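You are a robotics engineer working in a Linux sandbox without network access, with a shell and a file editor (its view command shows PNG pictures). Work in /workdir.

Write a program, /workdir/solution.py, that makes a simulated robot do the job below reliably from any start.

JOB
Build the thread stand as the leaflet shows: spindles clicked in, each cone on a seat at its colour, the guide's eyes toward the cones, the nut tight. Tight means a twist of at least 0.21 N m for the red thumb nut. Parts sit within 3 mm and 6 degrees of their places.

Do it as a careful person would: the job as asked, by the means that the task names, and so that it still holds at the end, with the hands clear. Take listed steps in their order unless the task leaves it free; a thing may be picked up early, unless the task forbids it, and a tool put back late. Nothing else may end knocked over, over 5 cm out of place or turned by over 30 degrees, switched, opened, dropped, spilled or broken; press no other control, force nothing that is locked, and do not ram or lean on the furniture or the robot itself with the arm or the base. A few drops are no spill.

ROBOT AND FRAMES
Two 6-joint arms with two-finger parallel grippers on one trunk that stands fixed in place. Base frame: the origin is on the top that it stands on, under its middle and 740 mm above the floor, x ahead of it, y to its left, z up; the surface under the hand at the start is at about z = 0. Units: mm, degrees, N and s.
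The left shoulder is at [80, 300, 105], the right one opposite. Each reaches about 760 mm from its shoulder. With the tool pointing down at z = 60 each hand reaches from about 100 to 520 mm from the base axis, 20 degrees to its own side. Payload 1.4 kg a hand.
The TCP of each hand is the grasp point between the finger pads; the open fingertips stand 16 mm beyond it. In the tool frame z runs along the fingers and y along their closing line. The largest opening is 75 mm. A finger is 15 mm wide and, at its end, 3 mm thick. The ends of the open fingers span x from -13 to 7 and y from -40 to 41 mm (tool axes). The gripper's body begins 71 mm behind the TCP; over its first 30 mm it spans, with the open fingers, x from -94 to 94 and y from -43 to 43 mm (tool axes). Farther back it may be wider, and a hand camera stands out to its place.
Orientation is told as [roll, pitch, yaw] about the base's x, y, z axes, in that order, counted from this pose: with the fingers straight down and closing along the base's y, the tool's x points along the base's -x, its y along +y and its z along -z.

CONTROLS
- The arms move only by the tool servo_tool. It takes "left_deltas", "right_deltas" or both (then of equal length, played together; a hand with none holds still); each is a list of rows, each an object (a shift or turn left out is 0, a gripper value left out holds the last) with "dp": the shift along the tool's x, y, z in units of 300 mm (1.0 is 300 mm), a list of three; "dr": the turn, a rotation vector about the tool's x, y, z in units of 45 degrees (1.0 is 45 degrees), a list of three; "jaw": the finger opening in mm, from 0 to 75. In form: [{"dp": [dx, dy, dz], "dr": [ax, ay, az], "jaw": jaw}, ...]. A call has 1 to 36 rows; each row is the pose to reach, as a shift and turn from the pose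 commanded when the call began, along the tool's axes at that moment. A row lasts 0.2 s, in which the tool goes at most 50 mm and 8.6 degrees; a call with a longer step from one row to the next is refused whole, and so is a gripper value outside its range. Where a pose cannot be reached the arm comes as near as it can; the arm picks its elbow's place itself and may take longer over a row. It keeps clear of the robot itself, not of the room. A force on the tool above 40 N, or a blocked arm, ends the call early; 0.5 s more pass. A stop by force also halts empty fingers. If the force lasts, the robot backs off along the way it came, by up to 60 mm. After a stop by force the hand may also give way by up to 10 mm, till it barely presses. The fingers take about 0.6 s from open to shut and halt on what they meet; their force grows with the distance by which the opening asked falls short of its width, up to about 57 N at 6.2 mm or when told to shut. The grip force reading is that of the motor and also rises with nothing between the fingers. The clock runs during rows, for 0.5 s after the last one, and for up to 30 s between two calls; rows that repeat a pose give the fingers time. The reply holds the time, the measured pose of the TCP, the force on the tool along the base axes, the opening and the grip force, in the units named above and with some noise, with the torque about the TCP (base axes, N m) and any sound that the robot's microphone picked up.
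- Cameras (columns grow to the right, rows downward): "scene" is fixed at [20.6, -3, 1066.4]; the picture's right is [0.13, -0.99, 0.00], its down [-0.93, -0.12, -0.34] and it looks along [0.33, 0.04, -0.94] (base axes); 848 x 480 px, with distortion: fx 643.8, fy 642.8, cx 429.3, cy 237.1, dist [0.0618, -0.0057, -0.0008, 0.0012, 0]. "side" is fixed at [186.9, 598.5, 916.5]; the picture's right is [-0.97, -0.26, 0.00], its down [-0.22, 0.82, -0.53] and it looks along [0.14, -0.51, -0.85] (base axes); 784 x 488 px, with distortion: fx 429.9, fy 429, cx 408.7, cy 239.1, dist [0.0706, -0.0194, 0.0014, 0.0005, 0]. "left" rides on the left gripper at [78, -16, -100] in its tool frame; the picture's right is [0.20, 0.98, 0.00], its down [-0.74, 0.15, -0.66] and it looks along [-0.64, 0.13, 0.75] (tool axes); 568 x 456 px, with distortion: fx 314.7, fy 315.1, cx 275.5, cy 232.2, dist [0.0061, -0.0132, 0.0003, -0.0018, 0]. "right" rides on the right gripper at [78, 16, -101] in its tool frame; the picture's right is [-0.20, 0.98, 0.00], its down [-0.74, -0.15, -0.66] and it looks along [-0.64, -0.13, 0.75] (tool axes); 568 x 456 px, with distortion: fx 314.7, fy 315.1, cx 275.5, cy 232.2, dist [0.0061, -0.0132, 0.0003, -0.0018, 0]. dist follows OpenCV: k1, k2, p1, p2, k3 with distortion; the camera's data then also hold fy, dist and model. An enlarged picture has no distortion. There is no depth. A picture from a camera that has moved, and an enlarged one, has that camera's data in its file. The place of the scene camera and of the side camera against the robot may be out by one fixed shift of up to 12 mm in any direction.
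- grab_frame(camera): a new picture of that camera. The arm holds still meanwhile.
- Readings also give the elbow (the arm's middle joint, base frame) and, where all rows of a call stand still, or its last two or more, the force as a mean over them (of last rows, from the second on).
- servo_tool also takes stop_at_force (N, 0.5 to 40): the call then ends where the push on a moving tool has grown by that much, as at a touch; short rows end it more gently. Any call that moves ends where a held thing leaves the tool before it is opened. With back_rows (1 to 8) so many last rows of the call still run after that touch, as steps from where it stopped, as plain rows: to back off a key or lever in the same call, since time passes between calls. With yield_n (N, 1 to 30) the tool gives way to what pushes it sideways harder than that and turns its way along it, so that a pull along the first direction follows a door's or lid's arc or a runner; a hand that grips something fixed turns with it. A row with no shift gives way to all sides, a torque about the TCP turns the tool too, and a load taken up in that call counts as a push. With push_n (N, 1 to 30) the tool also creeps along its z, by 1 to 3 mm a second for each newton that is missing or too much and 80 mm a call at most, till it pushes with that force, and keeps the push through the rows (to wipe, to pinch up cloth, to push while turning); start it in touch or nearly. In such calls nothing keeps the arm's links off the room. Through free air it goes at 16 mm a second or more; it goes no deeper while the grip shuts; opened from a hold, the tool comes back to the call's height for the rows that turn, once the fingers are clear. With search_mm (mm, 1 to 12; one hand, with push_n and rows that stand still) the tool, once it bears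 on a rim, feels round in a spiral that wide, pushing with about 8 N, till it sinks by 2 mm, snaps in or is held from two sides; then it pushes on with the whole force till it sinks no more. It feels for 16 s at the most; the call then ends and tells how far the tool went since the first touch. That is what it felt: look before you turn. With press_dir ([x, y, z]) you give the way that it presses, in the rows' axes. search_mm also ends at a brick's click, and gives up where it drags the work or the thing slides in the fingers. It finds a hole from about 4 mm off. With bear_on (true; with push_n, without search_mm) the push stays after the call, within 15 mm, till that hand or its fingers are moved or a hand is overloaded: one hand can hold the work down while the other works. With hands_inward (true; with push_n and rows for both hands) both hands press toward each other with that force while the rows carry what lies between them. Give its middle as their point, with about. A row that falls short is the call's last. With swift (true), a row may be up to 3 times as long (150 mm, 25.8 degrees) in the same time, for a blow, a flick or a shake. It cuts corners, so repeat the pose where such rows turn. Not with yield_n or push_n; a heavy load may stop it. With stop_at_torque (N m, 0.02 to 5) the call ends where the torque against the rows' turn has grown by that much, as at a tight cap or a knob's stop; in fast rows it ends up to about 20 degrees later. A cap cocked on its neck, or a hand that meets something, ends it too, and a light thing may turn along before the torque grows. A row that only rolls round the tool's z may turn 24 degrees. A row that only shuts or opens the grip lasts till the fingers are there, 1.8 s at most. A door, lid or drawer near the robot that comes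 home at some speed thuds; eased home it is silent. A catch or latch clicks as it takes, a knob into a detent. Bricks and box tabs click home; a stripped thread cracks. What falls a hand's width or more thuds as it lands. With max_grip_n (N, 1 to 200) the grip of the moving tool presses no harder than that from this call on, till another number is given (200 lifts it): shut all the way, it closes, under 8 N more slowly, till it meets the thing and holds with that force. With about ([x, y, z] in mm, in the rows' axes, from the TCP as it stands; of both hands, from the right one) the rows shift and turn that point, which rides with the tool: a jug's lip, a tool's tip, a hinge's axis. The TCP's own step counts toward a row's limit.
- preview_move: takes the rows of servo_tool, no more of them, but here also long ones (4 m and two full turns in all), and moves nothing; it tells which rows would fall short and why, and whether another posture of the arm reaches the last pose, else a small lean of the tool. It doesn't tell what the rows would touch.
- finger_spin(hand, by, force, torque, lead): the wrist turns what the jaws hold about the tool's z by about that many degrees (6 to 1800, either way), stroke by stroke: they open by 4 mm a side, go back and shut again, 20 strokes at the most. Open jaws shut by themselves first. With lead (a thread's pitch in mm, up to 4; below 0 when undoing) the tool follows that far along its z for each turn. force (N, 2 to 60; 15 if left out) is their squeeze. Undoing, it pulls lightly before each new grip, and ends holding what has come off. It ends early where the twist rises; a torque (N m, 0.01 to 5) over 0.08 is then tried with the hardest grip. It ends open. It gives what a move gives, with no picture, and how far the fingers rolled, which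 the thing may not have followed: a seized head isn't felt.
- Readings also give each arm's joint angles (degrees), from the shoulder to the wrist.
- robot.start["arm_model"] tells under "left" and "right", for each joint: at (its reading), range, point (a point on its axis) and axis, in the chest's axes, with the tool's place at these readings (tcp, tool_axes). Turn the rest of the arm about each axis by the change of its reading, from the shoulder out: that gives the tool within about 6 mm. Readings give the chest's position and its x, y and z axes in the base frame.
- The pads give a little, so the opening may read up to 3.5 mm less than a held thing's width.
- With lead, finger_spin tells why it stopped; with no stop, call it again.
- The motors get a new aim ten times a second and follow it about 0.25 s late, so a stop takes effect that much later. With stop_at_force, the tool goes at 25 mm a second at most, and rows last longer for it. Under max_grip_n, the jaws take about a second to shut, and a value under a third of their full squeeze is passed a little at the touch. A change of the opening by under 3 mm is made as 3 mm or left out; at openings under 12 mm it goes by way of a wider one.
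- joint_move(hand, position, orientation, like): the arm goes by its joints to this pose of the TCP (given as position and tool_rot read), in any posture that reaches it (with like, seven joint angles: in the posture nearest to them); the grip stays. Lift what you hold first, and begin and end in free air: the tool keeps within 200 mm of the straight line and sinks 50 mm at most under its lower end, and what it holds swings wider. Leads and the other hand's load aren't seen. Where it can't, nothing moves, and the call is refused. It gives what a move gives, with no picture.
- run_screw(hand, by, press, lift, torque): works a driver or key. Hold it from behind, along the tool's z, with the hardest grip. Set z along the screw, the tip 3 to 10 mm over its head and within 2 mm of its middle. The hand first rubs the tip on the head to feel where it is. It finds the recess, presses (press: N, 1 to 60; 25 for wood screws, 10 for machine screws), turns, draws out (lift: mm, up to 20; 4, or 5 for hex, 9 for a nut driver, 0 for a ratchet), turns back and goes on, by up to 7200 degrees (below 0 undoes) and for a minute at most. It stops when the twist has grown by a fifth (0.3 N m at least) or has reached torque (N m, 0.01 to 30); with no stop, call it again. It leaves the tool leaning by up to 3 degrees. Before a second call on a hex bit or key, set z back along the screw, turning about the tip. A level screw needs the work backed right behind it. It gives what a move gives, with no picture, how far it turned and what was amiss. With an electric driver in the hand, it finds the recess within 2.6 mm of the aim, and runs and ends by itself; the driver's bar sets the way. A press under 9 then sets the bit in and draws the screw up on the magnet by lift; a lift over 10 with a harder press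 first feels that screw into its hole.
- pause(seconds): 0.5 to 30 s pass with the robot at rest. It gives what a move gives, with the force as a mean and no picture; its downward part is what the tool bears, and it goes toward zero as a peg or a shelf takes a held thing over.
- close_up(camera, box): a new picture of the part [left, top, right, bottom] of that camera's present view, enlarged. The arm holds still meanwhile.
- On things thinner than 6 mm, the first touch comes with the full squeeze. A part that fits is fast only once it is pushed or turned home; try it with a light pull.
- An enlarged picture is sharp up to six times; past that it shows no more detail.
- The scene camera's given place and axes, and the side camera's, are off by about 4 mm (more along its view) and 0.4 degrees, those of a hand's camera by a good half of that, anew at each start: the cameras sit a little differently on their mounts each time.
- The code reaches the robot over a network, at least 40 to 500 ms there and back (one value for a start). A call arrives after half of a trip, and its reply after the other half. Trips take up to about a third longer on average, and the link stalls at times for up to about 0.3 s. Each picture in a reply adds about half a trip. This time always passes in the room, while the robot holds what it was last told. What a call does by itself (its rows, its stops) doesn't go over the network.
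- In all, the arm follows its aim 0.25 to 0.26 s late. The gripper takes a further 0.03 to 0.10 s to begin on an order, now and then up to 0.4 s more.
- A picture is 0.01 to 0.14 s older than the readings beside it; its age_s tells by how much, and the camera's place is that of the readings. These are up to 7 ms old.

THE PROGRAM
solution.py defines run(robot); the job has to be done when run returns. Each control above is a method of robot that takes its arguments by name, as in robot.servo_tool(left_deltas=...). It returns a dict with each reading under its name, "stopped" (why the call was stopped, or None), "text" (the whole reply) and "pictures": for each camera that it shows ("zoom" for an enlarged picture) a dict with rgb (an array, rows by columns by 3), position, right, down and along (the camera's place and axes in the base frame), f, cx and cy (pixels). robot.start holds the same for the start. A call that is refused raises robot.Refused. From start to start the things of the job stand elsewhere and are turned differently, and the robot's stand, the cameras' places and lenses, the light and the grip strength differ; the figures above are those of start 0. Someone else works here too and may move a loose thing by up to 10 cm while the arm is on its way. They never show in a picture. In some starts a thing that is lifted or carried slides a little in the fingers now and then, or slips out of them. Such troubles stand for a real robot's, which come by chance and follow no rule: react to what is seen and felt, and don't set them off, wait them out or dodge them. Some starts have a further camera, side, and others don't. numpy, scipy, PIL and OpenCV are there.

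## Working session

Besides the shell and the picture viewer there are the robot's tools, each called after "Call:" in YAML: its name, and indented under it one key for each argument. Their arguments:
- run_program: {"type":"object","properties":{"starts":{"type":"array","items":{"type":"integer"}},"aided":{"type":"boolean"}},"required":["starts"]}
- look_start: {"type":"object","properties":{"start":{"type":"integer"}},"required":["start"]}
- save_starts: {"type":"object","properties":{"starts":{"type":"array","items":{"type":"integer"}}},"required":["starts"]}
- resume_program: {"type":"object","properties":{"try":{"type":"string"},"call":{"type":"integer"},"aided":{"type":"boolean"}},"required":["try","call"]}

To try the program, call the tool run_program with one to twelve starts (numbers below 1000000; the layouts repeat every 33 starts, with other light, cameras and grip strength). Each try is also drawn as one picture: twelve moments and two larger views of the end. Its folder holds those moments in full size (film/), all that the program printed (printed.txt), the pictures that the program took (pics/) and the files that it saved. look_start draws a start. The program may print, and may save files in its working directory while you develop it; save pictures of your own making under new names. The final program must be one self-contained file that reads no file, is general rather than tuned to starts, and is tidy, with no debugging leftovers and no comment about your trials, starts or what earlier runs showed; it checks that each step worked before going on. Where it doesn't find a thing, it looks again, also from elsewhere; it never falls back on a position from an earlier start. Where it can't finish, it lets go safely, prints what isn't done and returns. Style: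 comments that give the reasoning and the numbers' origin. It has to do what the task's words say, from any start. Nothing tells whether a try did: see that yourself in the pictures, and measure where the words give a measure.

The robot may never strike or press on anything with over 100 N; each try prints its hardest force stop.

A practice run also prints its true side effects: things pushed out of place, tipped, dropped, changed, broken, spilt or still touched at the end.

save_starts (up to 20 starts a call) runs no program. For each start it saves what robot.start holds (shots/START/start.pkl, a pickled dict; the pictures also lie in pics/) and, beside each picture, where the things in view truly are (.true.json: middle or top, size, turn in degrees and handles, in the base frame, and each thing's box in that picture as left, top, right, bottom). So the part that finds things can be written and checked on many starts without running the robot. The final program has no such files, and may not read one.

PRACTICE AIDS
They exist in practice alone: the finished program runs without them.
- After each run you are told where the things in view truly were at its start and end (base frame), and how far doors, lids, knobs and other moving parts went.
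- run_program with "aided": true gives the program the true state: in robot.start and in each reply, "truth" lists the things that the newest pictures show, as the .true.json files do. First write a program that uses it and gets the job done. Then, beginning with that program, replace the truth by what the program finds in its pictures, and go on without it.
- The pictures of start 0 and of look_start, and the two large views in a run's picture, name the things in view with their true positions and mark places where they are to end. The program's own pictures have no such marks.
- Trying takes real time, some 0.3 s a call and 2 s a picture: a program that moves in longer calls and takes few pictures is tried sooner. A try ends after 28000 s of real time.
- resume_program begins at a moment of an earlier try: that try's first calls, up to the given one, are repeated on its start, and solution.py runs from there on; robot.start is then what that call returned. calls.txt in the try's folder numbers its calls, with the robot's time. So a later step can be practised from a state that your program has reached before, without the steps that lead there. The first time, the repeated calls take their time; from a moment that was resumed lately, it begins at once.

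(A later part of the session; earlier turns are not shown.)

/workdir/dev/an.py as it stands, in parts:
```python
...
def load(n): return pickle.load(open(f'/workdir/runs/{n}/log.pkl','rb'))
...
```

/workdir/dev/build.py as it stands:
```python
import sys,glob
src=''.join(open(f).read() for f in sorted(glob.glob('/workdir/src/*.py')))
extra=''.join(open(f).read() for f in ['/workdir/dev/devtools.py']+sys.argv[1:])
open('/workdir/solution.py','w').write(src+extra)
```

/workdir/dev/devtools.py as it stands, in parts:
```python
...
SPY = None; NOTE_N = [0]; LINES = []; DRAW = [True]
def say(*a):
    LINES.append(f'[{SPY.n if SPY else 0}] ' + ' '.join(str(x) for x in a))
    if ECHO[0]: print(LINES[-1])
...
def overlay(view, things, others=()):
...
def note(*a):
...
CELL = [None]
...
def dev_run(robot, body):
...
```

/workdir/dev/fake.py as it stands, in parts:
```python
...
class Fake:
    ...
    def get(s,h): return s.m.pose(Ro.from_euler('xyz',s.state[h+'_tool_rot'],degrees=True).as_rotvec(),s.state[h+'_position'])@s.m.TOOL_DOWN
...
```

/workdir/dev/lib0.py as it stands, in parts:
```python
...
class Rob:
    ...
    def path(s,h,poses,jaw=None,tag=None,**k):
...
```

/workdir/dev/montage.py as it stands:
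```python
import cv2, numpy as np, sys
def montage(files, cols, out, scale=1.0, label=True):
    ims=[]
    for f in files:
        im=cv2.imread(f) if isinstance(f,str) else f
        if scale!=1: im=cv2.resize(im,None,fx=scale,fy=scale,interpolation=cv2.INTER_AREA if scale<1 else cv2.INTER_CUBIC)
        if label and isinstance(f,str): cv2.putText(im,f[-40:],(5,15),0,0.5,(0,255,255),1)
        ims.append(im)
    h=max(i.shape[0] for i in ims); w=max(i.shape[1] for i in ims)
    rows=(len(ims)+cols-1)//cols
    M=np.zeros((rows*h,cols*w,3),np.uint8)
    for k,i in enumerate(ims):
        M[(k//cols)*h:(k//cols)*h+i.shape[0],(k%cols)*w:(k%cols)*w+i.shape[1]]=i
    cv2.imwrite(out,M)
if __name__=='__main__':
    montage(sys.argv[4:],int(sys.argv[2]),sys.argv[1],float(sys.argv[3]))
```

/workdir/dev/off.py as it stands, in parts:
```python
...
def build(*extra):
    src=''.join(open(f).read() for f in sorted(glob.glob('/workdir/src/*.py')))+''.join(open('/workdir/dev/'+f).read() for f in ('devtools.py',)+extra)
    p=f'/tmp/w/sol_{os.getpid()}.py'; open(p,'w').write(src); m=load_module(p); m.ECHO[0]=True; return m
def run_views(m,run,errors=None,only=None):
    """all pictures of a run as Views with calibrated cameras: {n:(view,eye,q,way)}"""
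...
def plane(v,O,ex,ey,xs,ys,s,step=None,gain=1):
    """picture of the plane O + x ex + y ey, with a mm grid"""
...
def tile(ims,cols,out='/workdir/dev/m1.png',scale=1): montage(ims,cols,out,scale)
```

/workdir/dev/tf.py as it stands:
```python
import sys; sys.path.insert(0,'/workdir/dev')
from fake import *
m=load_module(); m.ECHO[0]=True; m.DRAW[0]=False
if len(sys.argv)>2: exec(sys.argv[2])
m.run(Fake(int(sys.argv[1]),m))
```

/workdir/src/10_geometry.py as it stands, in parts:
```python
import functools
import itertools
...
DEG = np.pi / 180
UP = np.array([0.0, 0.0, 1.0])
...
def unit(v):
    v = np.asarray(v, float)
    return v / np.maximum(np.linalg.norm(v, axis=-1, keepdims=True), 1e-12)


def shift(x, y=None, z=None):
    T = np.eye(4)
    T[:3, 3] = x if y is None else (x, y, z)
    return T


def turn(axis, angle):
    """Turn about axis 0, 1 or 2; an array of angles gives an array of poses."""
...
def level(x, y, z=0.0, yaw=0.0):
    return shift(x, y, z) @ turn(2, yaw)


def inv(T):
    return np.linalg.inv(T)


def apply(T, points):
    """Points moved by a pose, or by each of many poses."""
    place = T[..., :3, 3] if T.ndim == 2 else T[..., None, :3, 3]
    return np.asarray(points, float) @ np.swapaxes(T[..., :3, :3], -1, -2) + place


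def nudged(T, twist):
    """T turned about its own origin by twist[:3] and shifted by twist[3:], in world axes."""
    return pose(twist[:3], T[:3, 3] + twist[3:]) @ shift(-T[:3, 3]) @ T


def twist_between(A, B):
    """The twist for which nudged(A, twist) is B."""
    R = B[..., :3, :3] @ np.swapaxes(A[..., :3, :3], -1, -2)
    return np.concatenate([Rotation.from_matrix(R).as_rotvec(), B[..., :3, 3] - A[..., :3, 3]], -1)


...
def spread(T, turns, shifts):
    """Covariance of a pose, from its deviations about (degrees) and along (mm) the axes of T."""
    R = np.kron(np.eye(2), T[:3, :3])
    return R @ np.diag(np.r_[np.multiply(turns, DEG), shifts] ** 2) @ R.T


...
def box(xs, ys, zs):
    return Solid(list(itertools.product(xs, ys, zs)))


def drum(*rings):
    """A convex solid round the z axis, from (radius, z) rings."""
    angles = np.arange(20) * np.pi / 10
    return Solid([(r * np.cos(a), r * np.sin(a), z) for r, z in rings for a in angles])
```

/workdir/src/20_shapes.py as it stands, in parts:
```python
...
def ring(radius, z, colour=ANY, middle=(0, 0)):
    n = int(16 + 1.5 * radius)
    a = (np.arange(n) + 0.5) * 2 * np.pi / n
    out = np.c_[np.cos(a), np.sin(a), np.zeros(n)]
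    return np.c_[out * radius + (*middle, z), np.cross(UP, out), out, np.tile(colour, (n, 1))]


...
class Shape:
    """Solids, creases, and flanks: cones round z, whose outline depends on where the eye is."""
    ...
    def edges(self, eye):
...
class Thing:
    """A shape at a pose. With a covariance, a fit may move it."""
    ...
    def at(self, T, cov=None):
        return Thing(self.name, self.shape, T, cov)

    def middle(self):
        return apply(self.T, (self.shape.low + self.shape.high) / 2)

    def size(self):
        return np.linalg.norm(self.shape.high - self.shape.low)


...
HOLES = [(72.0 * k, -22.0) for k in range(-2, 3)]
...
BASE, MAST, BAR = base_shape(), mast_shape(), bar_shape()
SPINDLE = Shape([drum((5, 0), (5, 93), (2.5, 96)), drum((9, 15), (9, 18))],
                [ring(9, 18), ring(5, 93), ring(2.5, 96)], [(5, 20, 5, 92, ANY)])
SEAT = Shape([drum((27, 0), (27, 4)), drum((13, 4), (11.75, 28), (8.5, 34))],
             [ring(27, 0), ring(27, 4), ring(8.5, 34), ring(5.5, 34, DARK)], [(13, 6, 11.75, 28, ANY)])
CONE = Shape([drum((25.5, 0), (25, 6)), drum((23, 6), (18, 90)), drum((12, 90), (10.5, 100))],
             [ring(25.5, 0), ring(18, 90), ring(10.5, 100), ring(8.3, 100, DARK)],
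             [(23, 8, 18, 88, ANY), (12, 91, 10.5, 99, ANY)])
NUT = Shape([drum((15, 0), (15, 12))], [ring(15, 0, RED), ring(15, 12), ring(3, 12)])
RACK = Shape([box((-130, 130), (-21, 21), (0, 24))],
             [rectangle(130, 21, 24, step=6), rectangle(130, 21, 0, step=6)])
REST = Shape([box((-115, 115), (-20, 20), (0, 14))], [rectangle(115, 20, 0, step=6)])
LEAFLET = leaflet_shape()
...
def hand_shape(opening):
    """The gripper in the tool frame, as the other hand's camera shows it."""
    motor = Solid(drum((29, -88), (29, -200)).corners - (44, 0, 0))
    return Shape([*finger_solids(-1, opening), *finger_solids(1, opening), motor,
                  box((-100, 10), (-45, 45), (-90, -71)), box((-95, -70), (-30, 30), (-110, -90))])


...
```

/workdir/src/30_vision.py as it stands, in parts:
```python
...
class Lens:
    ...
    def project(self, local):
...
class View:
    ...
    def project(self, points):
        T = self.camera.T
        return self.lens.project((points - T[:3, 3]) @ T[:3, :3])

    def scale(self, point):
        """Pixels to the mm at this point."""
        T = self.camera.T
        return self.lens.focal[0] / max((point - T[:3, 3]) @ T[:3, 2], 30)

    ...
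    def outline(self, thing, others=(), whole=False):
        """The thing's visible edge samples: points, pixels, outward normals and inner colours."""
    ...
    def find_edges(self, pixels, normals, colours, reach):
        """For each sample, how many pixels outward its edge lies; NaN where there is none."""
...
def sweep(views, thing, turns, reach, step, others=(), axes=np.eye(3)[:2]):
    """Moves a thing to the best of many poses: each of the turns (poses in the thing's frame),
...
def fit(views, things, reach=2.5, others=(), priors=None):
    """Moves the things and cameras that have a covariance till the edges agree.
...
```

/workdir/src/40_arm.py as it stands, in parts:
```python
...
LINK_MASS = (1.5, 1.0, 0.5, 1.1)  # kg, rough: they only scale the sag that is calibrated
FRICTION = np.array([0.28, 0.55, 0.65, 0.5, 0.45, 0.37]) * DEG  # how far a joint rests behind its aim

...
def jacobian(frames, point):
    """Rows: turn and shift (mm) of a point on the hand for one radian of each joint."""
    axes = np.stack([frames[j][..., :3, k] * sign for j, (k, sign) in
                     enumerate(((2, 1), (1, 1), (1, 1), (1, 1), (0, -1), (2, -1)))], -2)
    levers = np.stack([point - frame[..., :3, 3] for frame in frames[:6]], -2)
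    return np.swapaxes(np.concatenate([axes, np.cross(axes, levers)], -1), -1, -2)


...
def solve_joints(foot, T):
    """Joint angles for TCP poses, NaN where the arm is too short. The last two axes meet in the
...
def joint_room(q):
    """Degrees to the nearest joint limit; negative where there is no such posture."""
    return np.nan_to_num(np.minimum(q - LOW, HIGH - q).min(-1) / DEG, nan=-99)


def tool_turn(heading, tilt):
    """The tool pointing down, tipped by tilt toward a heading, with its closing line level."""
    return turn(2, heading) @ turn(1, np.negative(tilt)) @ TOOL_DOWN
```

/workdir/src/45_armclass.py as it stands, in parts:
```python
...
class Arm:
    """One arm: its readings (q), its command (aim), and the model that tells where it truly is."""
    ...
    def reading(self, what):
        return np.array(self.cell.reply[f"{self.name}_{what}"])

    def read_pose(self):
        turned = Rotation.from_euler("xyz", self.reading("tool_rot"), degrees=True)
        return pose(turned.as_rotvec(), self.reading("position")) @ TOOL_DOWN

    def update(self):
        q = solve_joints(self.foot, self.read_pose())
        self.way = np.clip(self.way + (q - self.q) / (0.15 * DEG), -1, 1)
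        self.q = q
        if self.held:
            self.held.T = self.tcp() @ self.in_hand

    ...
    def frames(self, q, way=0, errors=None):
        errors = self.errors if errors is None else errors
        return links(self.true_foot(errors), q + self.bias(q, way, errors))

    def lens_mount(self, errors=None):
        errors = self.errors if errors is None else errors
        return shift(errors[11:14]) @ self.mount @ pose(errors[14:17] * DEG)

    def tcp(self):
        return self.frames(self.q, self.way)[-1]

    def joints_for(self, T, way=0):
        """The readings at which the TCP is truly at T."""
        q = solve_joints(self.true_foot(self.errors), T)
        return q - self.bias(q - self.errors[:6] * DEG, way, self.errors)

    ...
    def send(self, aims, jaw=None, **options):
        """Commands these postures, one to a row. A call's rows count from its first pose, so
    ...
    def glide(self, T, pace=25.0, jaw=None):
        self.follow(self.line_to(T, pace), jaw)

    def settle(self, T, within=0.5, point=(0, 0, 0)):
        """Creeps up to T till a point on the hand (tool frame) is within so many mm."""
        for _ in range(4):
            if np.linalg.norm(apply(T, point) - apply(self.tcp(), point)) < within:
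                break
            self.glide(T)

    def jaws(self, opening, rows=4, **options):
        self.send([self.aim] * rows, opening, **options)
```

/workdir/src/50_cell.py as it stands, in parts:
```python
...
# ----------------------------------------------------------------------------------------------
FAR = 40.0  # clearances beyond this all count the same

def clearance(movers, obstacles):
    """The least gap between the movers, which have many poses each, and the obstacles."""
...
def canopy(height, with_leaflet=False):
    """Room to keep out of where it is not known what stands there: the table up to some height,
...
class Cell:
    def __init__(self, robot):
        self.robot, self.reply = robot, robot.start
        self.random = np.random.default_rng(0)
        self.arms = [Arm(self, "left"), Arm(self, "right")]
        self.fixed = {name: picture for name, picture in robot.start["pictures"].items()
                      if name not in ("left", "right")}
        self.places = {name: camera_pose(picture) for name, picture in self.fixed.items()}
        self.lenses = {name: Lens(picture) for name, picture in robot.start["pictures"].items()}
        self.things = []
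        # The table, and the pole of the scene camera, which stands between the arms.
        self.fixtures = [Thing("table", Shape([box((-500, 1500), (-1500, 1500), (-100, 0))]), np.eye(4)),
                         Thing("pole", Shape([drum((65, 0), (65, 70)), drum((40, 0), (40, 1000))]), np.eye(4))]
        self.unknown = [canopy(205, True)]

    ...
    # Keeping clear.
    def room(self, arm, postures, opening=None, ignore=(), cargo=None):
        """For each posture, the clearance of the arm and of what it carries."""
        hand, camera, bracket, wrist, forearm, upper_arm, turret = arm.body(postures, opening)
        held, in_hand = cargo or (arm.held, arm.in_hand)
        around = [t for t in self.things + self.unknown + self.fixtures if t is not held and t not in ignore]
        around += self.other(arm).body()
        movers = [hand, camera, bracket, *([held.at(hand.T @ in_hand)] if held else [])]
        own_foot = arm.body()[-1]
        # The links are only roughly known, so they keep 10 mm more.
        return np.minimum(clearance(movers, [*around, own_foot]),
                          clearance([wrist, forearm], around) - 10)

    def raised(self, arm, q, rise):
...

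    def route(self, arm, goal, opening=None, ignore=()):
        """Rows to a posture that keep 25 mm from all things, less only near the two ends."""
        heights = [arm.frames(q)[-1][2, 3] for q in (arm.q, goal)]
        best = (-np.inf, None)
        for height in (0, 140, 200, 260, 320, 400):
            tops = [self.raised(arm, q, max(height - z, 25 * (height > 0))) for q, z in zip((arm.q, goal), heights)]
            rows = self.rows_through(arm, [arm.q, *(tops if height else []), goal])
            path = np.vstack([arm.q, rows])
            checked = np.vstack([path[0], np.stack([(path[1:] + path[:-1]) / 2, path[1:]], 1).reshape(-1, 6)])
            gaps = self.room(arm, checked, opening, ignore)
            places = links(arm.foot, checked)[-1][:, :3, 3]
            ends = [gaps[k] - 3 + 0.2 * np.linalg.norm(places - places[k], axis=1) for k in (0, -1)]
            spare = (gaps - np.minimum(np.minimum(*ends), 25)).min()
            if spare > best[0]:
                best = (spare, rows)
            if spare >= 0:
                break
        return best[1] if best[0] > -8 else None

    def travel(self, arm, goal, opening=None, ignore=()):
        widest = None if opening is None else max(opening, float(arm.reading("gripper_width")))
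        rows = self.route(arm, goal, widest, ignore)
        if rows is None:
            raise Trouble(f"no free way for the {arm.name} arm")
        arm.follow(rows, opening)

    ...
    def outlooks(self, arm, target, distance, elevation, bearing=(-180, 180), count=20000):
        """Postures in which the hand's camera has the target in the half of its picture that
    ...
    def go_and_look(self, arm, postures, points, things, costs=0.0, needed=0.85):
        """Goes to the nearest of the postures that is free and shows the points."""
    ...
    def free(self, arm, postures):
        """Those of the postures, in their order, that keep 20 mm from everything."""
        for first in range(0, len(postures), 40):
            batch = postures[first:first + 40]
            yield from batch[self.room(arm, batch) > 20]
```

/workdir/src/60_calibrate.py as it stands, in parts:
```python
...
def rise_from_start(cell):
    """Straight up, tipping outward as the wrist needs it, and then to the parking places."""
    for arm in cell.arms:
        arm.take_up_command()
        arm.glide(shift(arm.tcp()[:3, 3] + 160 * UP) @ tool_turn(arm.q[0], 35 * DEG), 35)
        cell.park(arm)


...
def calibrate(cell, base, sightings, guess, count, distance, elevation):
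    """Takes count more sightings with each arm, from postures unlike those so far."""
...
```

```bash
cd /workdir
python3 - <<'E'
s=open('src/40_arm.py').read()
s=s.replace('''FRICTION = ''','''STIFFNESS = np.array([80, 80, 80, 25, 10, 10])  # N m a radian, from the force readings in a push
FRICTION = ''')
open('src/40_arm.py','w').write(s)
s=open('src/45_armclass.py').read()
s=s.replace('''    def jaws(self''','''    def bear(self, T, point, force, torque=(0, 0, 0)):
        """The command at which the hand, held at T, presses on a point with this force (N) and
        torque (N m). Simply aiming deeper would push sideways as well."""
        q = self.joints_for(T)
        J = jacobian(self.frames(q), point)
        return q + self.load + (np.dot(torque, J[:3]) + np.dot(force, J[3:]) / 1000) / STIFFNESS

    def ramp(self, aims, step=1.0):
        """Moves the command through these postures, by some degrees a row, and rests."""
        rows = [self.aim]
        for aim in aims:
            rows += list(np.linspace(rows[-1], aim, int(np.abs(aim - rows[-1]).max() / (step * DEG)) + 2)[1:])
        self.send(rows[1:] + rows[-1:] * 2)

    def jaws(self''')
open('src/45_armclass.py','w').write(s)
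s=open('src/50_cell.py').read()
s=s.replace('''    def room(self, arm, postures, opening=None, ignore=(), cargo=None):
        """For each posture, the clearance of the arm and of what it carries."""
        hand, camera, bracket, wrist, forearm, upper_arm, turret = arm.body(postures, opening)
        held, in_hand = cargo or (arm.held, arm.in_hand)
        around = [t for t in self.things + self.unknown + self.fixtures if t is not held and t not in ignore]
        around += self.other(arm).body()
        movers = [hand, camera, bracket, *([held.at(hand.T @ in_hand)] if held else [])]
        own_foot = arm.body()[-1]
        # The links are only roughly known, so they keep 10 mm more.
        return np.minimum(clearance(movers, [*around, own_foot]),
                          clearance([wrist, forearm], around) - 10)
''','''    def standing(self, *without):
        held = [arm.held for arm in self.arms]
        return [thing for thing in self.things if thing not in held and thing not in without]

    def room(self, arm, postures, opening=None, around=None):
        """For each posture, the arm's clearance. Unless the obstacles are given, all count, and
        so does what the arm carries."""
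        hand, camera, bracket, wrist, forearm = arm.body(postures, opening)[:5]
        movers = [hand, camera, bracket]
        if around is None:
            other = self.other(arm)
            around = self.standing() + self.unknown + other.body() + [other.held] * bool(other.held)
            movers += [arm.held.at(hand.T @ arm.in_hand)] if arm.held else []
        around = around + self.fixtures
        # The links are only roughly known, so they keep 10 mm more.
        return np.minimum(clearance(movers, [*around, arm.body()[-1]]),
                          clearance([wrist, forearm], around) - 10)
''')
s=s.replace("def route(self, arm, goal, opening=None, ignore=()):","def route(self, arm, goal, opening=None):").replace("gaps = self.room(arm, checked, opening, ignore)","gaps = self.room(arm, checked, opening)")
s=s.replace('''    def travel(self, arm, goal, opening=None, ignore=()):
        widest = None if opening is None else max(opening, float(arm.reading("gripper_width")))
        rows = self.route(arm, goal, widest, ignore)
''','''    def travel(self, arm, goal, opening=None):
        rows = self.route(arm, goal, opening)
''')
s=s.replace('''        # The table, and the pole of the scene camera, which stands between the arms.
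        self.fixtures = [Thing("table", Shape([box((-500, 1500), (-1500, 1500), (-100, 0))]), np.eye(4)),''','''        # The table, sunk a little as fingertips have to work right on it, and the scene camera's pole.
        self.fixtures = [Thing("table", Shape([box((-500, 1500), (-1500, 1500), (-100, -10))]), np.eye(4)),''')
s=s.replace('''            yield from batch[self.room(arm, batch) > 20]''','''            # A camera has no need to dip among the cones.
            above = clearance(arm.body(batch)[:2], [canopy(105)])
            yield from batch[np.minimum(self.room(arm, batch) - 10, above) > 20]''')
open('src/50_cell.py','w').write(s)
E
cat > src/70_handling.py <<'E'


# ----------------------------------------------------------------------------------------------
# Handling. A grip is the tool's pose in the part's frame. The hand comes and goes along its own
# axis, which keeps the part in its camera's view, and it lifts and lowers straight up and down.
# ----------------------------------------------------------------------------------------------
class Lost(Trouble):
    """A part is not where it was seen last."""


Kind = collections.namedtuple("Kind", "grips turns width opening force")
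Move = collections.namedtuple("Move", "cost arm grip seat")
ROUND = turn(2, np.arange(24) * 15 * DEG)
SQUARE = turn(2, np.arange(4) * np.pi / 2)


def grip(height, tilt, pad=0.0, along=0.0):
    """The part's point (along, 0, height) lies between the pads, pad mm beyond the TCP."""
    return shift(along, 0, height) @ tool_turn(0, tilt * DEG) @ shift(0, 0, -pad)


# Grips come with a cost. The wrist cannot point the tool straight down above z = 180, so tall
# work needs a tilt. At 10 degrees the wrist lies over the TCP, which suits a hard push.
KINDS = {
    SPINDLE: Kind([(abs(t - 10) / 15, grip(78, t)) for t in (10, 20, 0, 30, 40)], ROUND, 10, 26, 60),
    SEAT: Kind([(abs(t - 10) / 25, grip(19, t, 6)) for t in (10, 20, 0, 30, 40)], ROUND, 25, 42, 25),
    CONE: Kind([(abs(t - 25) / 30, grip(72, t, 4)) for t in (25, 15, 35, 45, 55)], ROUND, 39, 58, 25),
    MAST: Kind([(abs(t - 30) / 30, grip(135, t)) for t in (30, 20, 40, 50)], SQUARE, 14, 32, 60),
}


def stance(cell, arm, kind, tools, rise, around):
    """Of several tool poses, the one that is best to come to, to leave, and to rise from by so
    many mm: its cost and its index."""
    ways = np.stack([tools @ shift(0, 0, -45), tools @ shift(0, 0, -20), tools,
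                     shift(UP * rise / 2) @ tools, shift(UP * rise) @ tools], 1)
    q = arm.joints_for(ways)
    slack = joint_room(q).min(1)
    # A straight wrist is the most exact, and postures near a limit leave no room to correct.
    costs = np.where(slack > 3, (q[:, 2, 4] / 0.7) ** 2 + (q[:, 2, 5] / 1.8) ** 2
                     + np.maximum(10 - slack, 0) / 7, np.inf)
    best = (np.inf, None)
    for k in np.argsort(costs):
        if costs[k] >= best[0]:
            break
        gap = min(cell.room(arm, q[k, :3], kind.opening, around).min(),
                  cell.room(arm, q[k, 3:], kind.width, around).min())
        cost = costs[k] + (max(15 - gap, 0) / 6) ** 2
        if gap > 2.5 and cost < best[0]:
            best = (cost, k)
    return best


def plan(cell, part, goal, rise, start=None):
    """The best arm and grip to take the part to a goal pose that is entered from rise mm above."""
    kind, around = KINDS[part.shape], cell.standing(part)
    start = part.T if start is None else start
    best = Move(np.inf, None, None, None)
    for arm in cell.arms:
        for cost, G in kind.grips:
            if cost < best.cost:
                pick_cost, i = stance(cell, arm, kind, start @ kind.turns @ G, 30, around)
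                if cost + pick_cost < best.cost:
                    place_cost, j = stance(cell, arm, kind, goal @ kind.turns @ G, rise, around)
                    if cost + pick_cost + place_cost < best.cost:
                        best = Move(cost + pick_cost + place_cost, arm, kind.turns[i] @ G,
                                    kind.turns[j] @ inv(kind.turns[i]))
    return best


def free_length(arm, T, way, longest):
    """How far, up to longest mm, the tool can go from T along a direction."""
    lengths = np.arange(0, longest + 1, 5)
    poses = np.array([shift(way * length) @ T for length in lengths])
    blocked = np.flatnonzero(joint_room(arm.joints_for(poses)) < 2)
    return lengths[max(blocked[0] - 1, 0)] if len(blocked) else lengths[-1]


def clear_of(part, T):
    """How far back along its axis the tool must be for even shut fingers to clear the part."""
    backs = np.arange(10, 130, 5)
    hands = Thing("hand", hand_shape(0), np.array([T @ shift(0, 0, -back) for back in backs]))
    return backs[np.argmax(clearance([hands], [part]) > 8)]


def inspect(cell, arm, part, reach):
    """Measures a standing part with the hand's camera."""
    view = cell.view(arm, part.middle(), 0.8 * part.size() + 2 * reach + 20)
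    seen, others = part.at(part.T), cell.standing(part)
    sweep([view], seen, [np.eye(4)], reach, 1.5, others)
    # Its height is free by 1.5 mm, to take up what the arm's model misses here.
    seen.cov = spread(seen.T, (0.4, 0.4, 0.01 if KINDS[part.shape].turns is ROUND else 3), (5, 5, 1.5))
    fit([view], [seen], 2.5, others, {seen: part.T})
    note("inspect", [view], [seen], twist_between(part.T, seen.T))
    if seen.support < 0.55 or seen.seen < 25:
        raise Lost(f"the {part.name} is not where it was")
    part.T = seen.T


def pick(cell, part, move):
    arm, kind = move.arm, KINDS[part.shape]
    near = clear_of(part, part.T @ move.grip)
    T = part.T @ move.grip
    far = free_length(arm, T, -T[:3, 2], near + 40)
    cell.travel(arm, arm.joints_for(T @ shift(0, 0, -far)), kind.opening)
    inspect(cell, arm, part, 12)
    arm.glide(part.T @ move.grip @ shift(0, 0, -min(near, far)))
    inspect(cell, arm, part, 4)
    T = part.T @ move.grip
    arm.glide(T, 12)
    arm.settle(T, 0.7)
    note("at grip", twist_between(T, arm.tcp()))
    arm.jaws(0, 6, max_grip_n=kind.force)
    note("shut", arm.reading("gripper_width"), arm.reading("gripper_force"), twist_between(T, arm.tcp()))
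    if not kind.width - 5 < arm.reading("gripper_width") < kind.width + 3:
        arm.jaws(kind.opening)
        arm.glide(T @ shift(0, 0, -far))
        raise Lost(f"the fingers missed the {part.name}")
    arm.held, arm.in_hand = part, inv(arm.tcp()) @ part.T
    arm.glide(shift(UP * free_length(arm, T, UP, 70)) @ arm.tcp(), 12)
    note("lifted", arm.reading("gripper_width"), arm.reading("contact_force"))


def let_go(cell, arm):
    part, T = arm.held, arm.tcp()
    arm.jaws(KINDS[part.shape].opening)
    arm.held = None
    back = free_length(arm, T, -T[:3, 2], clear_of(part, T) + 15)
    arm.glide(T @ shift(0, 0, -back), 15)


def watch(cell, arm, point, things):
    """Brings the other arm's camera to see the point from the side of this arm's camera."""
    watcher = cell.other(arm)
    sight = (arm.tcp() @ arm.lens_mount())[:3, 3] - point
    postures = cell.outlooks(watcher, point, (200, 520), (12, 50))
    across = (watcher.frames(postures)[-1] @ watcher.lens_mount())[:, :3, 3] - point
    alike = np.abs(unit(across[:, :2]) @ unit(sight[:2]))
    costs = 4 * alike ** 2 + np.linalg.norm(across, axis=1) / 100
    points = point + np.array(list(itertools.product((-12, 12), (-12, 12), (0, 25))))
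    blockers = cell.standing(*things)
    return [watcher] if cell.go_and_look(watcher, postures, points, blockers, costs, 1.0) else []


def sight_work(cell, arm, eyes, target, point, width, first):
    """Measures the held part and its target in the same pictures. Their distance from each other
    is then exact, whatever the arms' models miss."""
    views = [cell.view(eye, point, width) for eye in eyes]
    for view in views[1:]:
        view.camera.cov = spread(view.camera.T, [0.15] * 3, [1.5] * 3)
    part, tool = arm.held, arm.tcp()
    # Between flat pads a part can slide and swing, but hardly leave their plane.
    part.cov = spread(tool, (0.7, 3, 1), (2, 0.8, 2))
    lever = np.eye(6)
    lever[3:, :3] = np.cross(np.eye(3), part.T[:3, 3] - tool[:3, 3]).T
    part.cov = lever @ part.cov @ lever.T
    target.cov = spread(target.T, (0.3, 0.3, 0.5), (2.5, 2.5, 1.5))
    before = [part.T, target.T]
    fit(views, [part, target], 4 if first else 1.5, cell.standing(*(t for t in cell.things if t.name == target.name and np.allclose(t.T, target.T, atol=15))))
    note("work", views, [part, target], twist_between(before[0], part.T), twist_between(before[1], target.T))
    arm.in_hand = inv(tool) @ part.T
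    return views
E
sed -i 's/^import functools/import collections\nimport functools/' src/10_geometry.py
cat > dev/xlib.py <<'E'
def from_truth(t):
    shape = {'thread stand base': BASE, 'grey cone seat': SEAT, 'square mast': MAST, 'thread guide bar': BAR, 'steel spindle': SPINDLE}.get(t['name'], CONE if 'cone' in t['name'] else NUT)
    name = {BASE: 'base', SEAT: 'seat', MAST: 'mast', BAR: 'bar', SPINDLE: 'spindle', NUT: 'nut'}.get(shape, t['name'].split()[0] + ' cone')
    T = level(*t['centre'][:2], t['foot_top_z'][0], t['yaw'] * DEG)
    if shape is BAR: T = T @ shift(0, 14, 0)
    return Thing(name, shape, T)
def truth_world(truth, leaflet=(566, 83, -94.5), nut=None):
    things = [from_truth(t) for t in truth if 'spindle' not in t['name']]
    things.sort(key=lambda t: t.name != 'base')
    mast = [t for t in things if t.name == 'mast'][0]; x, y = mast.T[:2, 3]
    things += [Thing('spindle', SPINDLE, level(x, y + 42 * k, 9)) for k in range(5, 0, -1)]
    things.append(Thing('rack', RACK, level(x, y + 105, 0, -90 * DEG)))
    things.append(Thing('leaflet', LEAFLET, level(*leaflet[:2], 0, leaflet[2] * DEG)))
    if nut and not [t for t in things if t.name == 'nut']: things.append(Thing('nut', NUT, level(*nut)))
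    return things
def save_state(cell, name):
    st = dict(n=SPY.n, things=[(t.name, t.T) for t in cell.things], arms=[dict(errors=a.errors, aim=a.aim, way=a.way, load=a.load, mount=a.mount, in_hand=a.in_hand, held=cell.things.index(a.held) if a.held else None) for a in cell.arms])
    pickle.dump(st, open(f'state_{name}.pkl', 'wb')); say('state', name)
    pickle.dump(dict(errors=[a.errors for a in cell.arms]), open('cal.pkl', 'wb'))
def shape_named(n): return CONE if 'cone' in n else dict(base=BASE, seat=SEAT, mast=MAST, bar=BAR, spindle=SPINDLE, nut=NUT, rack=RACK, rest=REST, leaflet=LEAFLET)[n]
def load_state(robot, run, name):
    st = pickle.load(open(f'/workdir/runs/{run}/state_{name}.pkl', 'rb')); first = pickle.load(open(f'/workdir/runs/{run}/log.pkl', 'rb'))['start']
    now = robot.start; robot.start = first; cell = CELL[0] = Cell(robot); cell.reply = now; cell.unknown = []
    cell.things = [Thing(n, shape_named(n), T) for n, T in st['things']]
    for a, s in zip(cell.arms, st['arms']):
        a.q = solve_joints(a.foot, a.read_pose()); h = s.pop('held'); a.__dict__.update(s); a.held = None if h is None else cell.things[h]
    return cell
def named(cell, n): return [t for t in cell.things if t.name == n]
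E
cat > dev/x3.py <<'E'
def body(robot):
    if hasattr(robot.r, 'state'): cell = CELL[0] = Cell(robot); cell.things = truth_world(robot.start['truth'], nut=(468, -50, 0)); rise_from_start(cell); cell.unknown = []
    else:
        cell = CELL[0] = Cell(robot); things = truth_world(robot.start['truth'], nut=(468, -50, 0)); base = things[0]; true = base.T; cell.things = [base]
        rise_from_start(cell); DRAW[0] = False
        sightings = {arm: [] for arm in cell.arms}
        calibrate(cell, base, sightings, true, 4, (280, 450), (30, 88))
        cell.unknown = []; cell.things = things
        calibrate(cell, base, sightings, true, 5, (180, 330), (25, 88)); DRAW[0] = True
        save_state(cell, 'cal')
    base = cell.things[0]
    part = named(cell, 'spindle')[0]; goal = base.T @ shift(*HOLES[0], 3)
    move = plan(cell, part, goal, 40); note('plan', move.cost, move.arm.name, move.arm.joints_for(part.T @ move.grip) / DEG, move.arm.joints_for(goal @ move.seat @ move.grip) / DEG)
    pick(cell, part, move); arm = move.arm
    cell.travel(arm, arm.joints_for(shift(0, 0, 35) @ goal @ move.seat @ inv(arm.in_hand)))
    point = apply(goal, (0, 0, 15))
    eyes = [arm] + watch(cell, arm, point, [base])
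    save_state(cell, 'hover')
    for eye in eyes: cell.view(eye); cell.view(eye, part.T[:3, 3] + 10 * UP, 40)
    target = base.at(base.T); sight_work(cell, arm, eyes, target, point + 35 * UP, 130, True)
def run(robot): dev_run(robot, body)
E
python3 dev/build.py dev/xlib.py dev/x3.py; cd /tmp/w; cat > /workdir/dev/fakepatch.py <<'E'
def _insp(cell,arm,part,reach): pass
m.inspect=_insp
_j=m.Arm.jaws
def jaws(s,opening,rows=4,**k):
    _j(s,opening if opening>0 or 'max_grip_n' not in k else W[0],rows)
W=[10]; m.Arm.jaws=jaws
_p=m.pick
def pick(cell,part,move): W[0]=m.KINDS[part.shape].width; _p(cell,part,move)
m.pick=pick
E
time python3 /workdir/dev/tf.py 0 "exec(open('/workdir/dev/fakepatch.py').read())" | cut -c1-200
```

```text
[6] plan 1.48 right [14.04 18.49 92.39 38.46  6.97 12.22] [58.32 38.87 62.81 46.76 -1.34 -2.32]
[13] at grip rot[-0.96  0.75 -0.23] mm[-0.68 -5.12 -8.81]
[14] shut 10.0 0.0 rot[-0.96  0.75 -0.23] mm[-0.68 -5.12 -8.81]
[15] lifted 10.0 [ 0.  -0.4 -0.8]
[17] state hover
[20] work <spindle [329.3 147.7  40.8] lean 0.6 yaw 61.7 sup 0.00/0> <base [357.   2.   0.] lean 0.0 yaw -89.0 sup 0.00/0> rot[0. 0. 0.] mm[0. 0. 0.] rot[0. 0. 0.] mm[0. 0. 0.]
calls 20 clock 32 real 4 cpu 4
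real	0m5.758s
user	0m4.493s
sys	0m0.242s
```

```bash
cd /workdir; sed -i 's/^FAR = 40.0/FAR = 45.0/' src/50_cell.py; sed -i 's/^def body(robot):$/def body(robot):/; s/hasattr(robot.r, .state.)/type(robot.r).__name__ == "Fake"/' dev/x3.py; python3 dev/build.py dev/xlib.py dev/x3.py; cd /tmp/w; python3 /workdir/dev/tf.py 0 "exec(open('/workdir/dev/fakepatch.py').read())" | cut -c1-200 | tail -3
```

```text
[19] state hover
[25] work <spindle [329.2 147.5  40.8] lean 0.6 yaw 61.7 sup 0.01/1> <base [355.    0.6   0.5] lean 0.1 yaw -88.9 sup 0.06/22> rot[-0.05  0.03  0.  ] mm[-0.11 -0.17 -0.  ] rot[-0.07  0.02  0.06] mm[-2
calls 25 clock 36 real 2 cpu 2
```

Call:
run_program:
  starts: [0]
  aided: true

```text
start 0: the program ran to its end; ended at 194 s after 84 calls; force stops 0; side effects: cone spindle is still touched; picture: runs/010_start0/film.png
truly, at the start (base frame, mm): thread stand base middle [357.0, 2.0, 20.0], turned -89.0 degrees; grey cone seat middle [178.0, -227.0, 17.0], turned 94.0 degrees; teal thread cone middle [331.0, 472.0, 50.0], turned -114.0 degrees; grey cone seat middle [260.0, -235.0, 17.0], turned -137.0 degrees; pink thread cone middle [358.0, 299.0, 50.0], turned -67.0 degrees; grey cone seat middle [232.0, -405.0, 17.0], turned 169.0 degrees; yellow thread cone middle [191.0, 31.0, 50.0], turned 11.0 degrees; grey cone seat middle [435.0, -250.0, 17.0], turned 90.0 degrees; purple thread cone middle [332.0, 385.0, 50.0], turned 79.0 degrees; grey cone seat middle [328.0, -360.0, 17.0], turned 111.0 degrees; black thread cone middle [240.0, 336.0, 50.0], turned -149.0 degrees; square mast middle [485.0, -415.0, 104.0], turned -90.0 degrees; thread guide bar middle [487.0, 250.0, 20.0], turned -90.0 degrees; steel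 spindle middle [485.0, -205.0, 57.0], turned 90.0 degrees; steel spindle middle [485.0, -247.0, 57.0], turned 90.0 degrees; steel spindle middle [485.0, -289.0, 57.0], turned 90.0 degrees
truly, at the end (base frame, mm): thread stand base middle [357.0, 2.0, 20.0], turned -89.0 degrees; grey cone seat middle [178.0, -227.0, 17.0], turned 94.0 degrees; teal thread cone middle [331.0, 472.0, 50.0], turned -114.0 degrees; grey cone seat middle [260.0, -235.0, 17.0], turned -137.0 degrees; pink thread cone middle [358.0, 299.0, 50.0], turned -67.0 degrees; grey cone seat middle [232.0, -405.0, 17.0], turned 169.0 degrees; yellow thread cone middle [191.0, 31.0, 50.0], turned 11.0 degrees; grey cone seat middle [435.0, -250.0, 17.0], turned 90.0 degrees; purple thread cone middle [332.0, 385.0, 50.0], turned 79.0 degrees; grey cone seat middle [328.0, -360.0, 17.0], turned 111.0 degrees; black thread cone middle [240.0, 336.0, 50.0], turned -149.0 degrees; square mast middle [485.0, -415.0, 104.0], turned -90.0 degrees; thread guide bar middle [487.0, 250.0, 20.0], turned -90.0 degrees; steel spindle middle [330.0, 146.0, 84.0], turned 152.0 degrees; steel spindle middle [485.0, -247.0, 57.0], turned 90.0 degrees; steel spindle middle [485.0, -289.0, 57.0], turned 90.0 degrees
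calls 84 clock 192 real 142 cpu 20
```

```bash
cd /workdir; R=$(ls -d runs/* | tail -1); grep -v "base sighting\|model" $R/notes.txt | cut -c1-250; python3 dev/montage.py dev/m1.png 4 0.75 $R/ov_001.jpg $R/ov_002.jpg $(ls $R/pics/*.png | sort -V | tail -6)
```

```text
[64] state cal
[64] plan 1.47 right [13.64 20.4  91.41 40.98  6.14 11.22] [57.19 40.32 61.42 49.74 -3.09 -4.01]
[66] inspect <spindle [ 485.3 -205.     7.3] lean 0.1 yaw -0.0 sup 0.75/82> rot[-0.11  0.04 -0.  ] mm[ 0.35  0.   -1.71] ov_001.jpg
[68] inspect <spindle [ 486.5 -205.2    5.9] lean 0.3 yaw -0.0 sup 0.78/83> rot[-0.13  0.04 -0.  ] mm[ 1.16 -0.22 -1.43] ov_002.jpg
[73] at grip rot[-0.31  0.05 -0.  ] mm[ 0.1  -1.34 -0.61]
[74] shut 9.1 56.8 rot[-0.31 -0.03  0.1 ] mm[-0.05 -0.23 -0.35]
[75] lifted 9.1 [-4.2 -1.  -2.6]
[78] state hover
[84] work <spindle [332.9 144.6  31.5] lean 0.5 yaw 61.5 sup 0.91/106> <base [360.4   1.3   0.2] lean 0.1 yaw -88.8 sup 1.00/241> rot[ 0.17 -0.33  0.08] mm[ 1.01  0.71 -0.68] rot[ 0.03 -0.07 -0.12] mm[ 0.68 -0.74  0.15] ov_003.jpg
```

View /workdir/dev/m1.png

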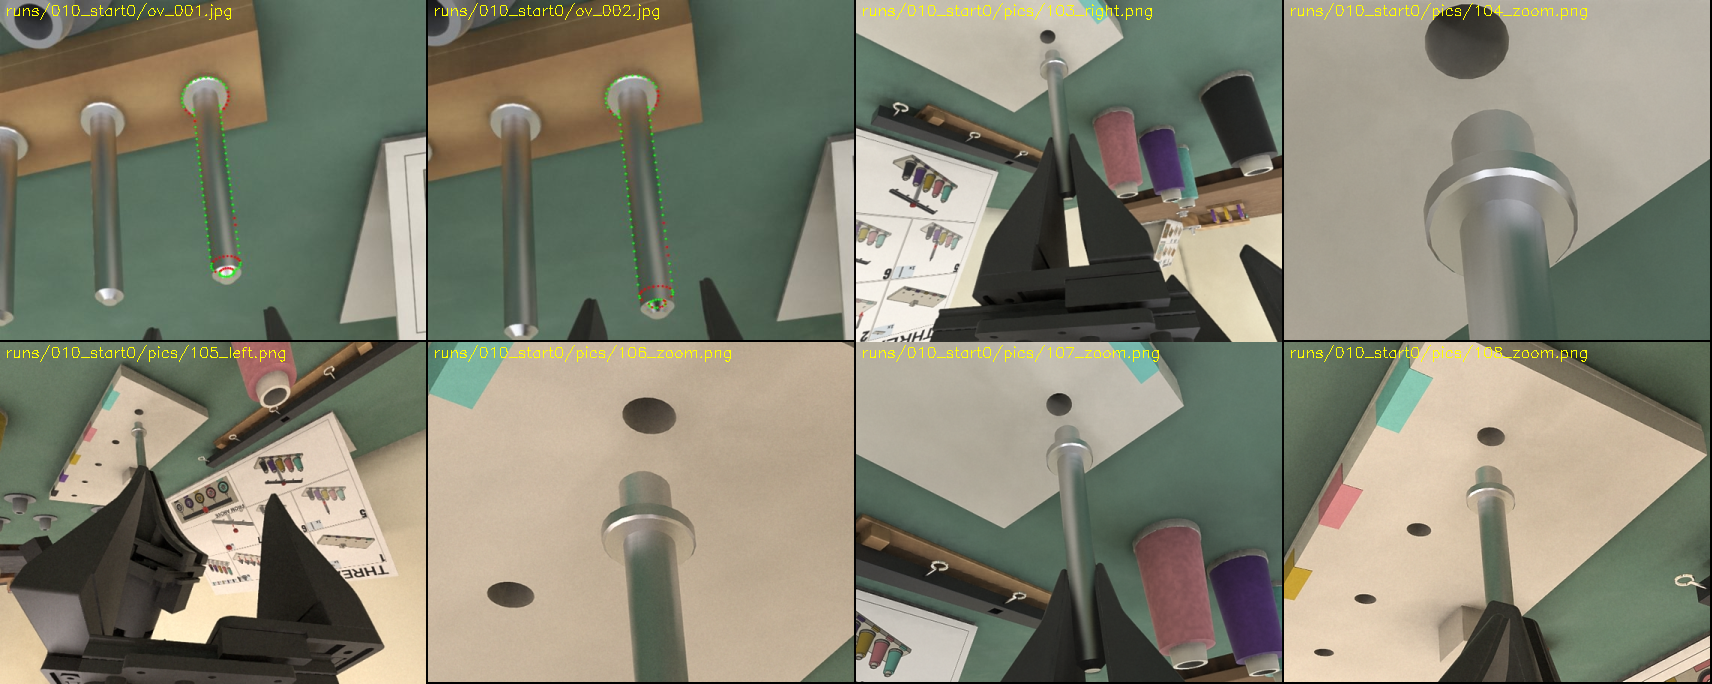

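```bash
cd /workdir; cat >> dev/off.py <<'E'
def side(m,v,T,xs,zs,s,step,gain=1):
    d=v.camera.T[:3,3]-T[:3,3]; ex=m.unit(np.cross(T[:3,2],d)); return plane(v,T[:3,3],ex,T[:3,2],xs,zs,s,step,gain)
def tune(m,make,p0,cases,reach=3,rounds=4,sd=2.):
    """cases: list of (views, T, cov). Fits shape parameters and poses together."""
    from scipy.optimize import least_squares
    p=np.array(p0,float); Ts=[c[1] for c in cases]; n=len(p)
    for r in range(rounds):
        data=[]; S=make(*p); dS=[make(*(p+1e-3*e)) for e in np.eye(n)]
        for k,(vs,T0,cov) in enumerate(cases):
            for v in vs:
                eye=m.apply(m.inv(Ts[k]),v.camera.T[:3,3]); rows=S.edges(eye); t=m.Thing('x',S,Ts[k])
                pts,px,nr,col=v.outline(t)
                if not len(pts): continue
                loc=m.apply(m.inv(Ts[k]),pts); sc=v.scale(pts.mean(0)); off=v.find_edges(px,nr,col,max(2,reach*sc*.55**r))
                G=[]
                for s2 in dS:
                    e2=s2.edges(eye)[:,:3]; i=np.linalg.norm(loc[:,None]-e2[None],axis=2).argmin(1); d=(e2[i]-loc)/1e-3; d[np.linalg.norm(d,axis=1)>20]=0; G.append(d)
                ok=np.isfinite(off); data.append((k,v,loc[ok],np.array(G)[:,ok],nr[ok],((px*nr).sum(1)+off)[ok],sc))
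        def res(x):
            o=[]
            for k,v,loc,G,nr,goal,sc in data:
                o.append(((v.project(m.apply(m.nudged(Ts[k],x[n+6*k:n+6*k+6]),loc+np.tensordot(x[:n],G,1)))*nr).sum(1)-goal)/(.3+.05*sc))
            for k,(vs,T0,cov) in enumerate(cases): o.append(np.linalg.cholesky(np.linalg.inv(cov)).T@m.twist_between(T0,m.nudged(Ts[k],x[n+6*k:n+6*k+6])))
            return np.r_[np.concatenate(o),(p+x[:n]-p0)/sd]
        s=least_squares(res,np.zeros(n+6*len(cases)),loss='soft_l1',x_scale='jac'); p=p+s.x[:n]; Ts=[m.nudged(T,s.x[n+6*k:n+6*k+6]) for k,T in enumerate(Ts)]
    print('params',p,'+-',np.sqrt(np.diag(np.linalg.pinv(s.jac.T@s.jac)))[:n]); return p,Ts
E
cat > /tmp/w/a.py <<'E'
import sys; sys.path.insert(0,'/workdir/dev')
from off import *
m=build(); c,V=run_views(m,'010_start0',only=range(60,90)); D=m.DEG; print(list(V)); A=m.ANY
def make(r,rp,rc,c0,c1,ch,rt):
    return m.Shape([m.drum((rp,0),(rp,c0)),m.drum((r,c1),(r,96-ch),(rt,96)),m.drum((rc,c0),(rc,c1))],[m.ring(rp,0),m.ring(rc,c0),m.ring(rc,c1),m.ring(r,96-ch),m.ring(rt,96)],[(r,c1+2,r,92,A),(rp,1,rp,c0-1,A)])
T=m.level(332.9,144.6,35); T2=m.level(486,-205,9)
p,Ts=tune(m,make,[5,4.8,9,10,14,3,2.5],[([V[n] for n in(80,82,83,84)],T,m.spread(T,(2,2,.01),(3,3,3))),([V[66],V[68]],T2,m.spread(T2,(.3,.3,.01),(3,3,1)))],3,6)
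print(Ts[0][:3,3],Ts[1][:3,3]); S=make(*p)
ims=[m.overlay(V[n],[m.Thing('s',S,Ts[k])]) for k,n in((0,80),(0,82),(1,68))]
tile(ims+[side(m,V[82],Ts[0],(-15,15),(-8,24),14,2)],4,scale=.75)
E
python3 /tmp/w/a.py
```

```text
[62, 66, 68, 79, 80, 81, 82, 83, 84]
params [ 4.97  4.77  8.8  10.53 13.44  2.49  2.45] +- [0.01 0.03 0.02 0.09 0.05 0.04 0.03]
[332.7  144.59  36.17] [ 487.29 -205.25    9.45]
```

View /workdir/dev/m1.png

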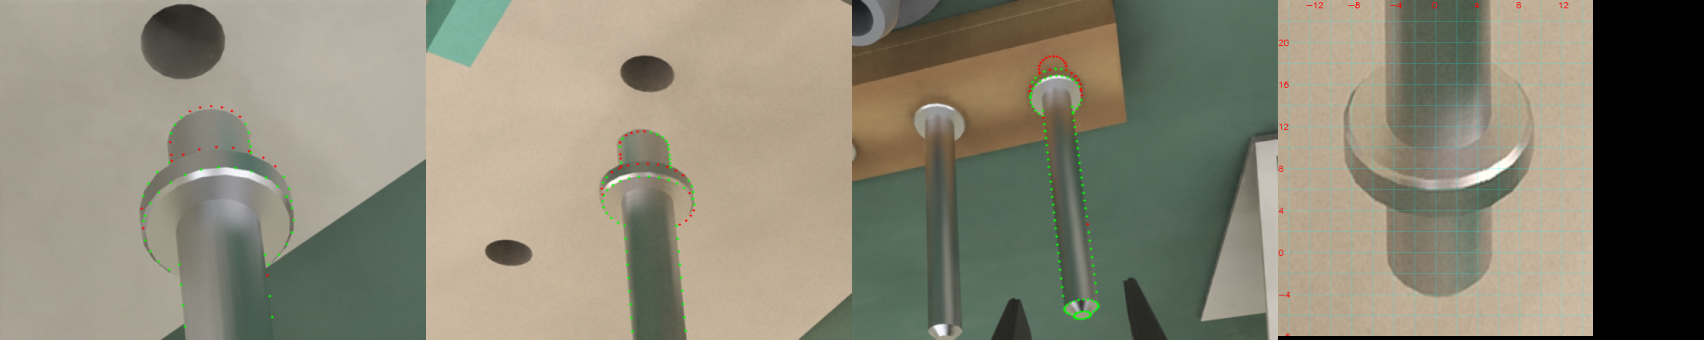

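```bash
cd /workdir; cat > /tmp/w/a.py <<'E'
import sys; sys.path.insert(0,'/workdir/dev')
from off import *
m=build(); c,V=run_views(m,'010_start0',only=range(60,90)); D=m.DEG; A=m.ANY
def make(zp,rc,c0,c1,c2,r2,ch,rt):
    r=4.95
    return m.Shape([m.drum((r,zp),(r,96-ch),(rt,96)),m.drum((rc,c0),(rc,c1),(r2,c2))],[m.ring(r,zp),m.ring(rc,c0),m.ring(rc,c1),m.ring(r2,c2),m.ring(r,96-ch),m.ring(rt,96)],[(r,c2+2,r,92,A),(r,zp+1,r,c0-1,A)])
T=m.level(332.7,144.6,35.5); T2=m.level(487.3,-205.2,9.4)
p,Ts=tune(m,make,[1.5,8.95,10.5,13.3,14,8.2,2.5,2.5],[([V[n] for n in(80,82,83,84)],T,m.spread(T,(2,2,.01),(3,3,3))),([V[66],V[68]],T2,m.spread(T2,(.3,.3,.01),(3,3,1)))],.6,6)
print(Ts[0][:3,3],Ts[1][:3,3]); S=make(*p)
ims=[m.overlay(V[n],[m.Thing('s',S,Ts[k])]) for k,n in((0,80),(0,82))]
tile(ims+[side(m,V[68],Ts[1],(-20,20),(-8,24),14,2)],4,scale=1)
E
python3 /tmp/w/a.py
```

```text
params [ 2.16  8.97 11.14 13.69 14.29  8.46  2.54  2.48] +- [0.11 0.02 0.11 0.11 0.1  0.02 0.04 0.03]
[332.57 144.16  35.07] [ 487.22 -205.21    9.28]
```

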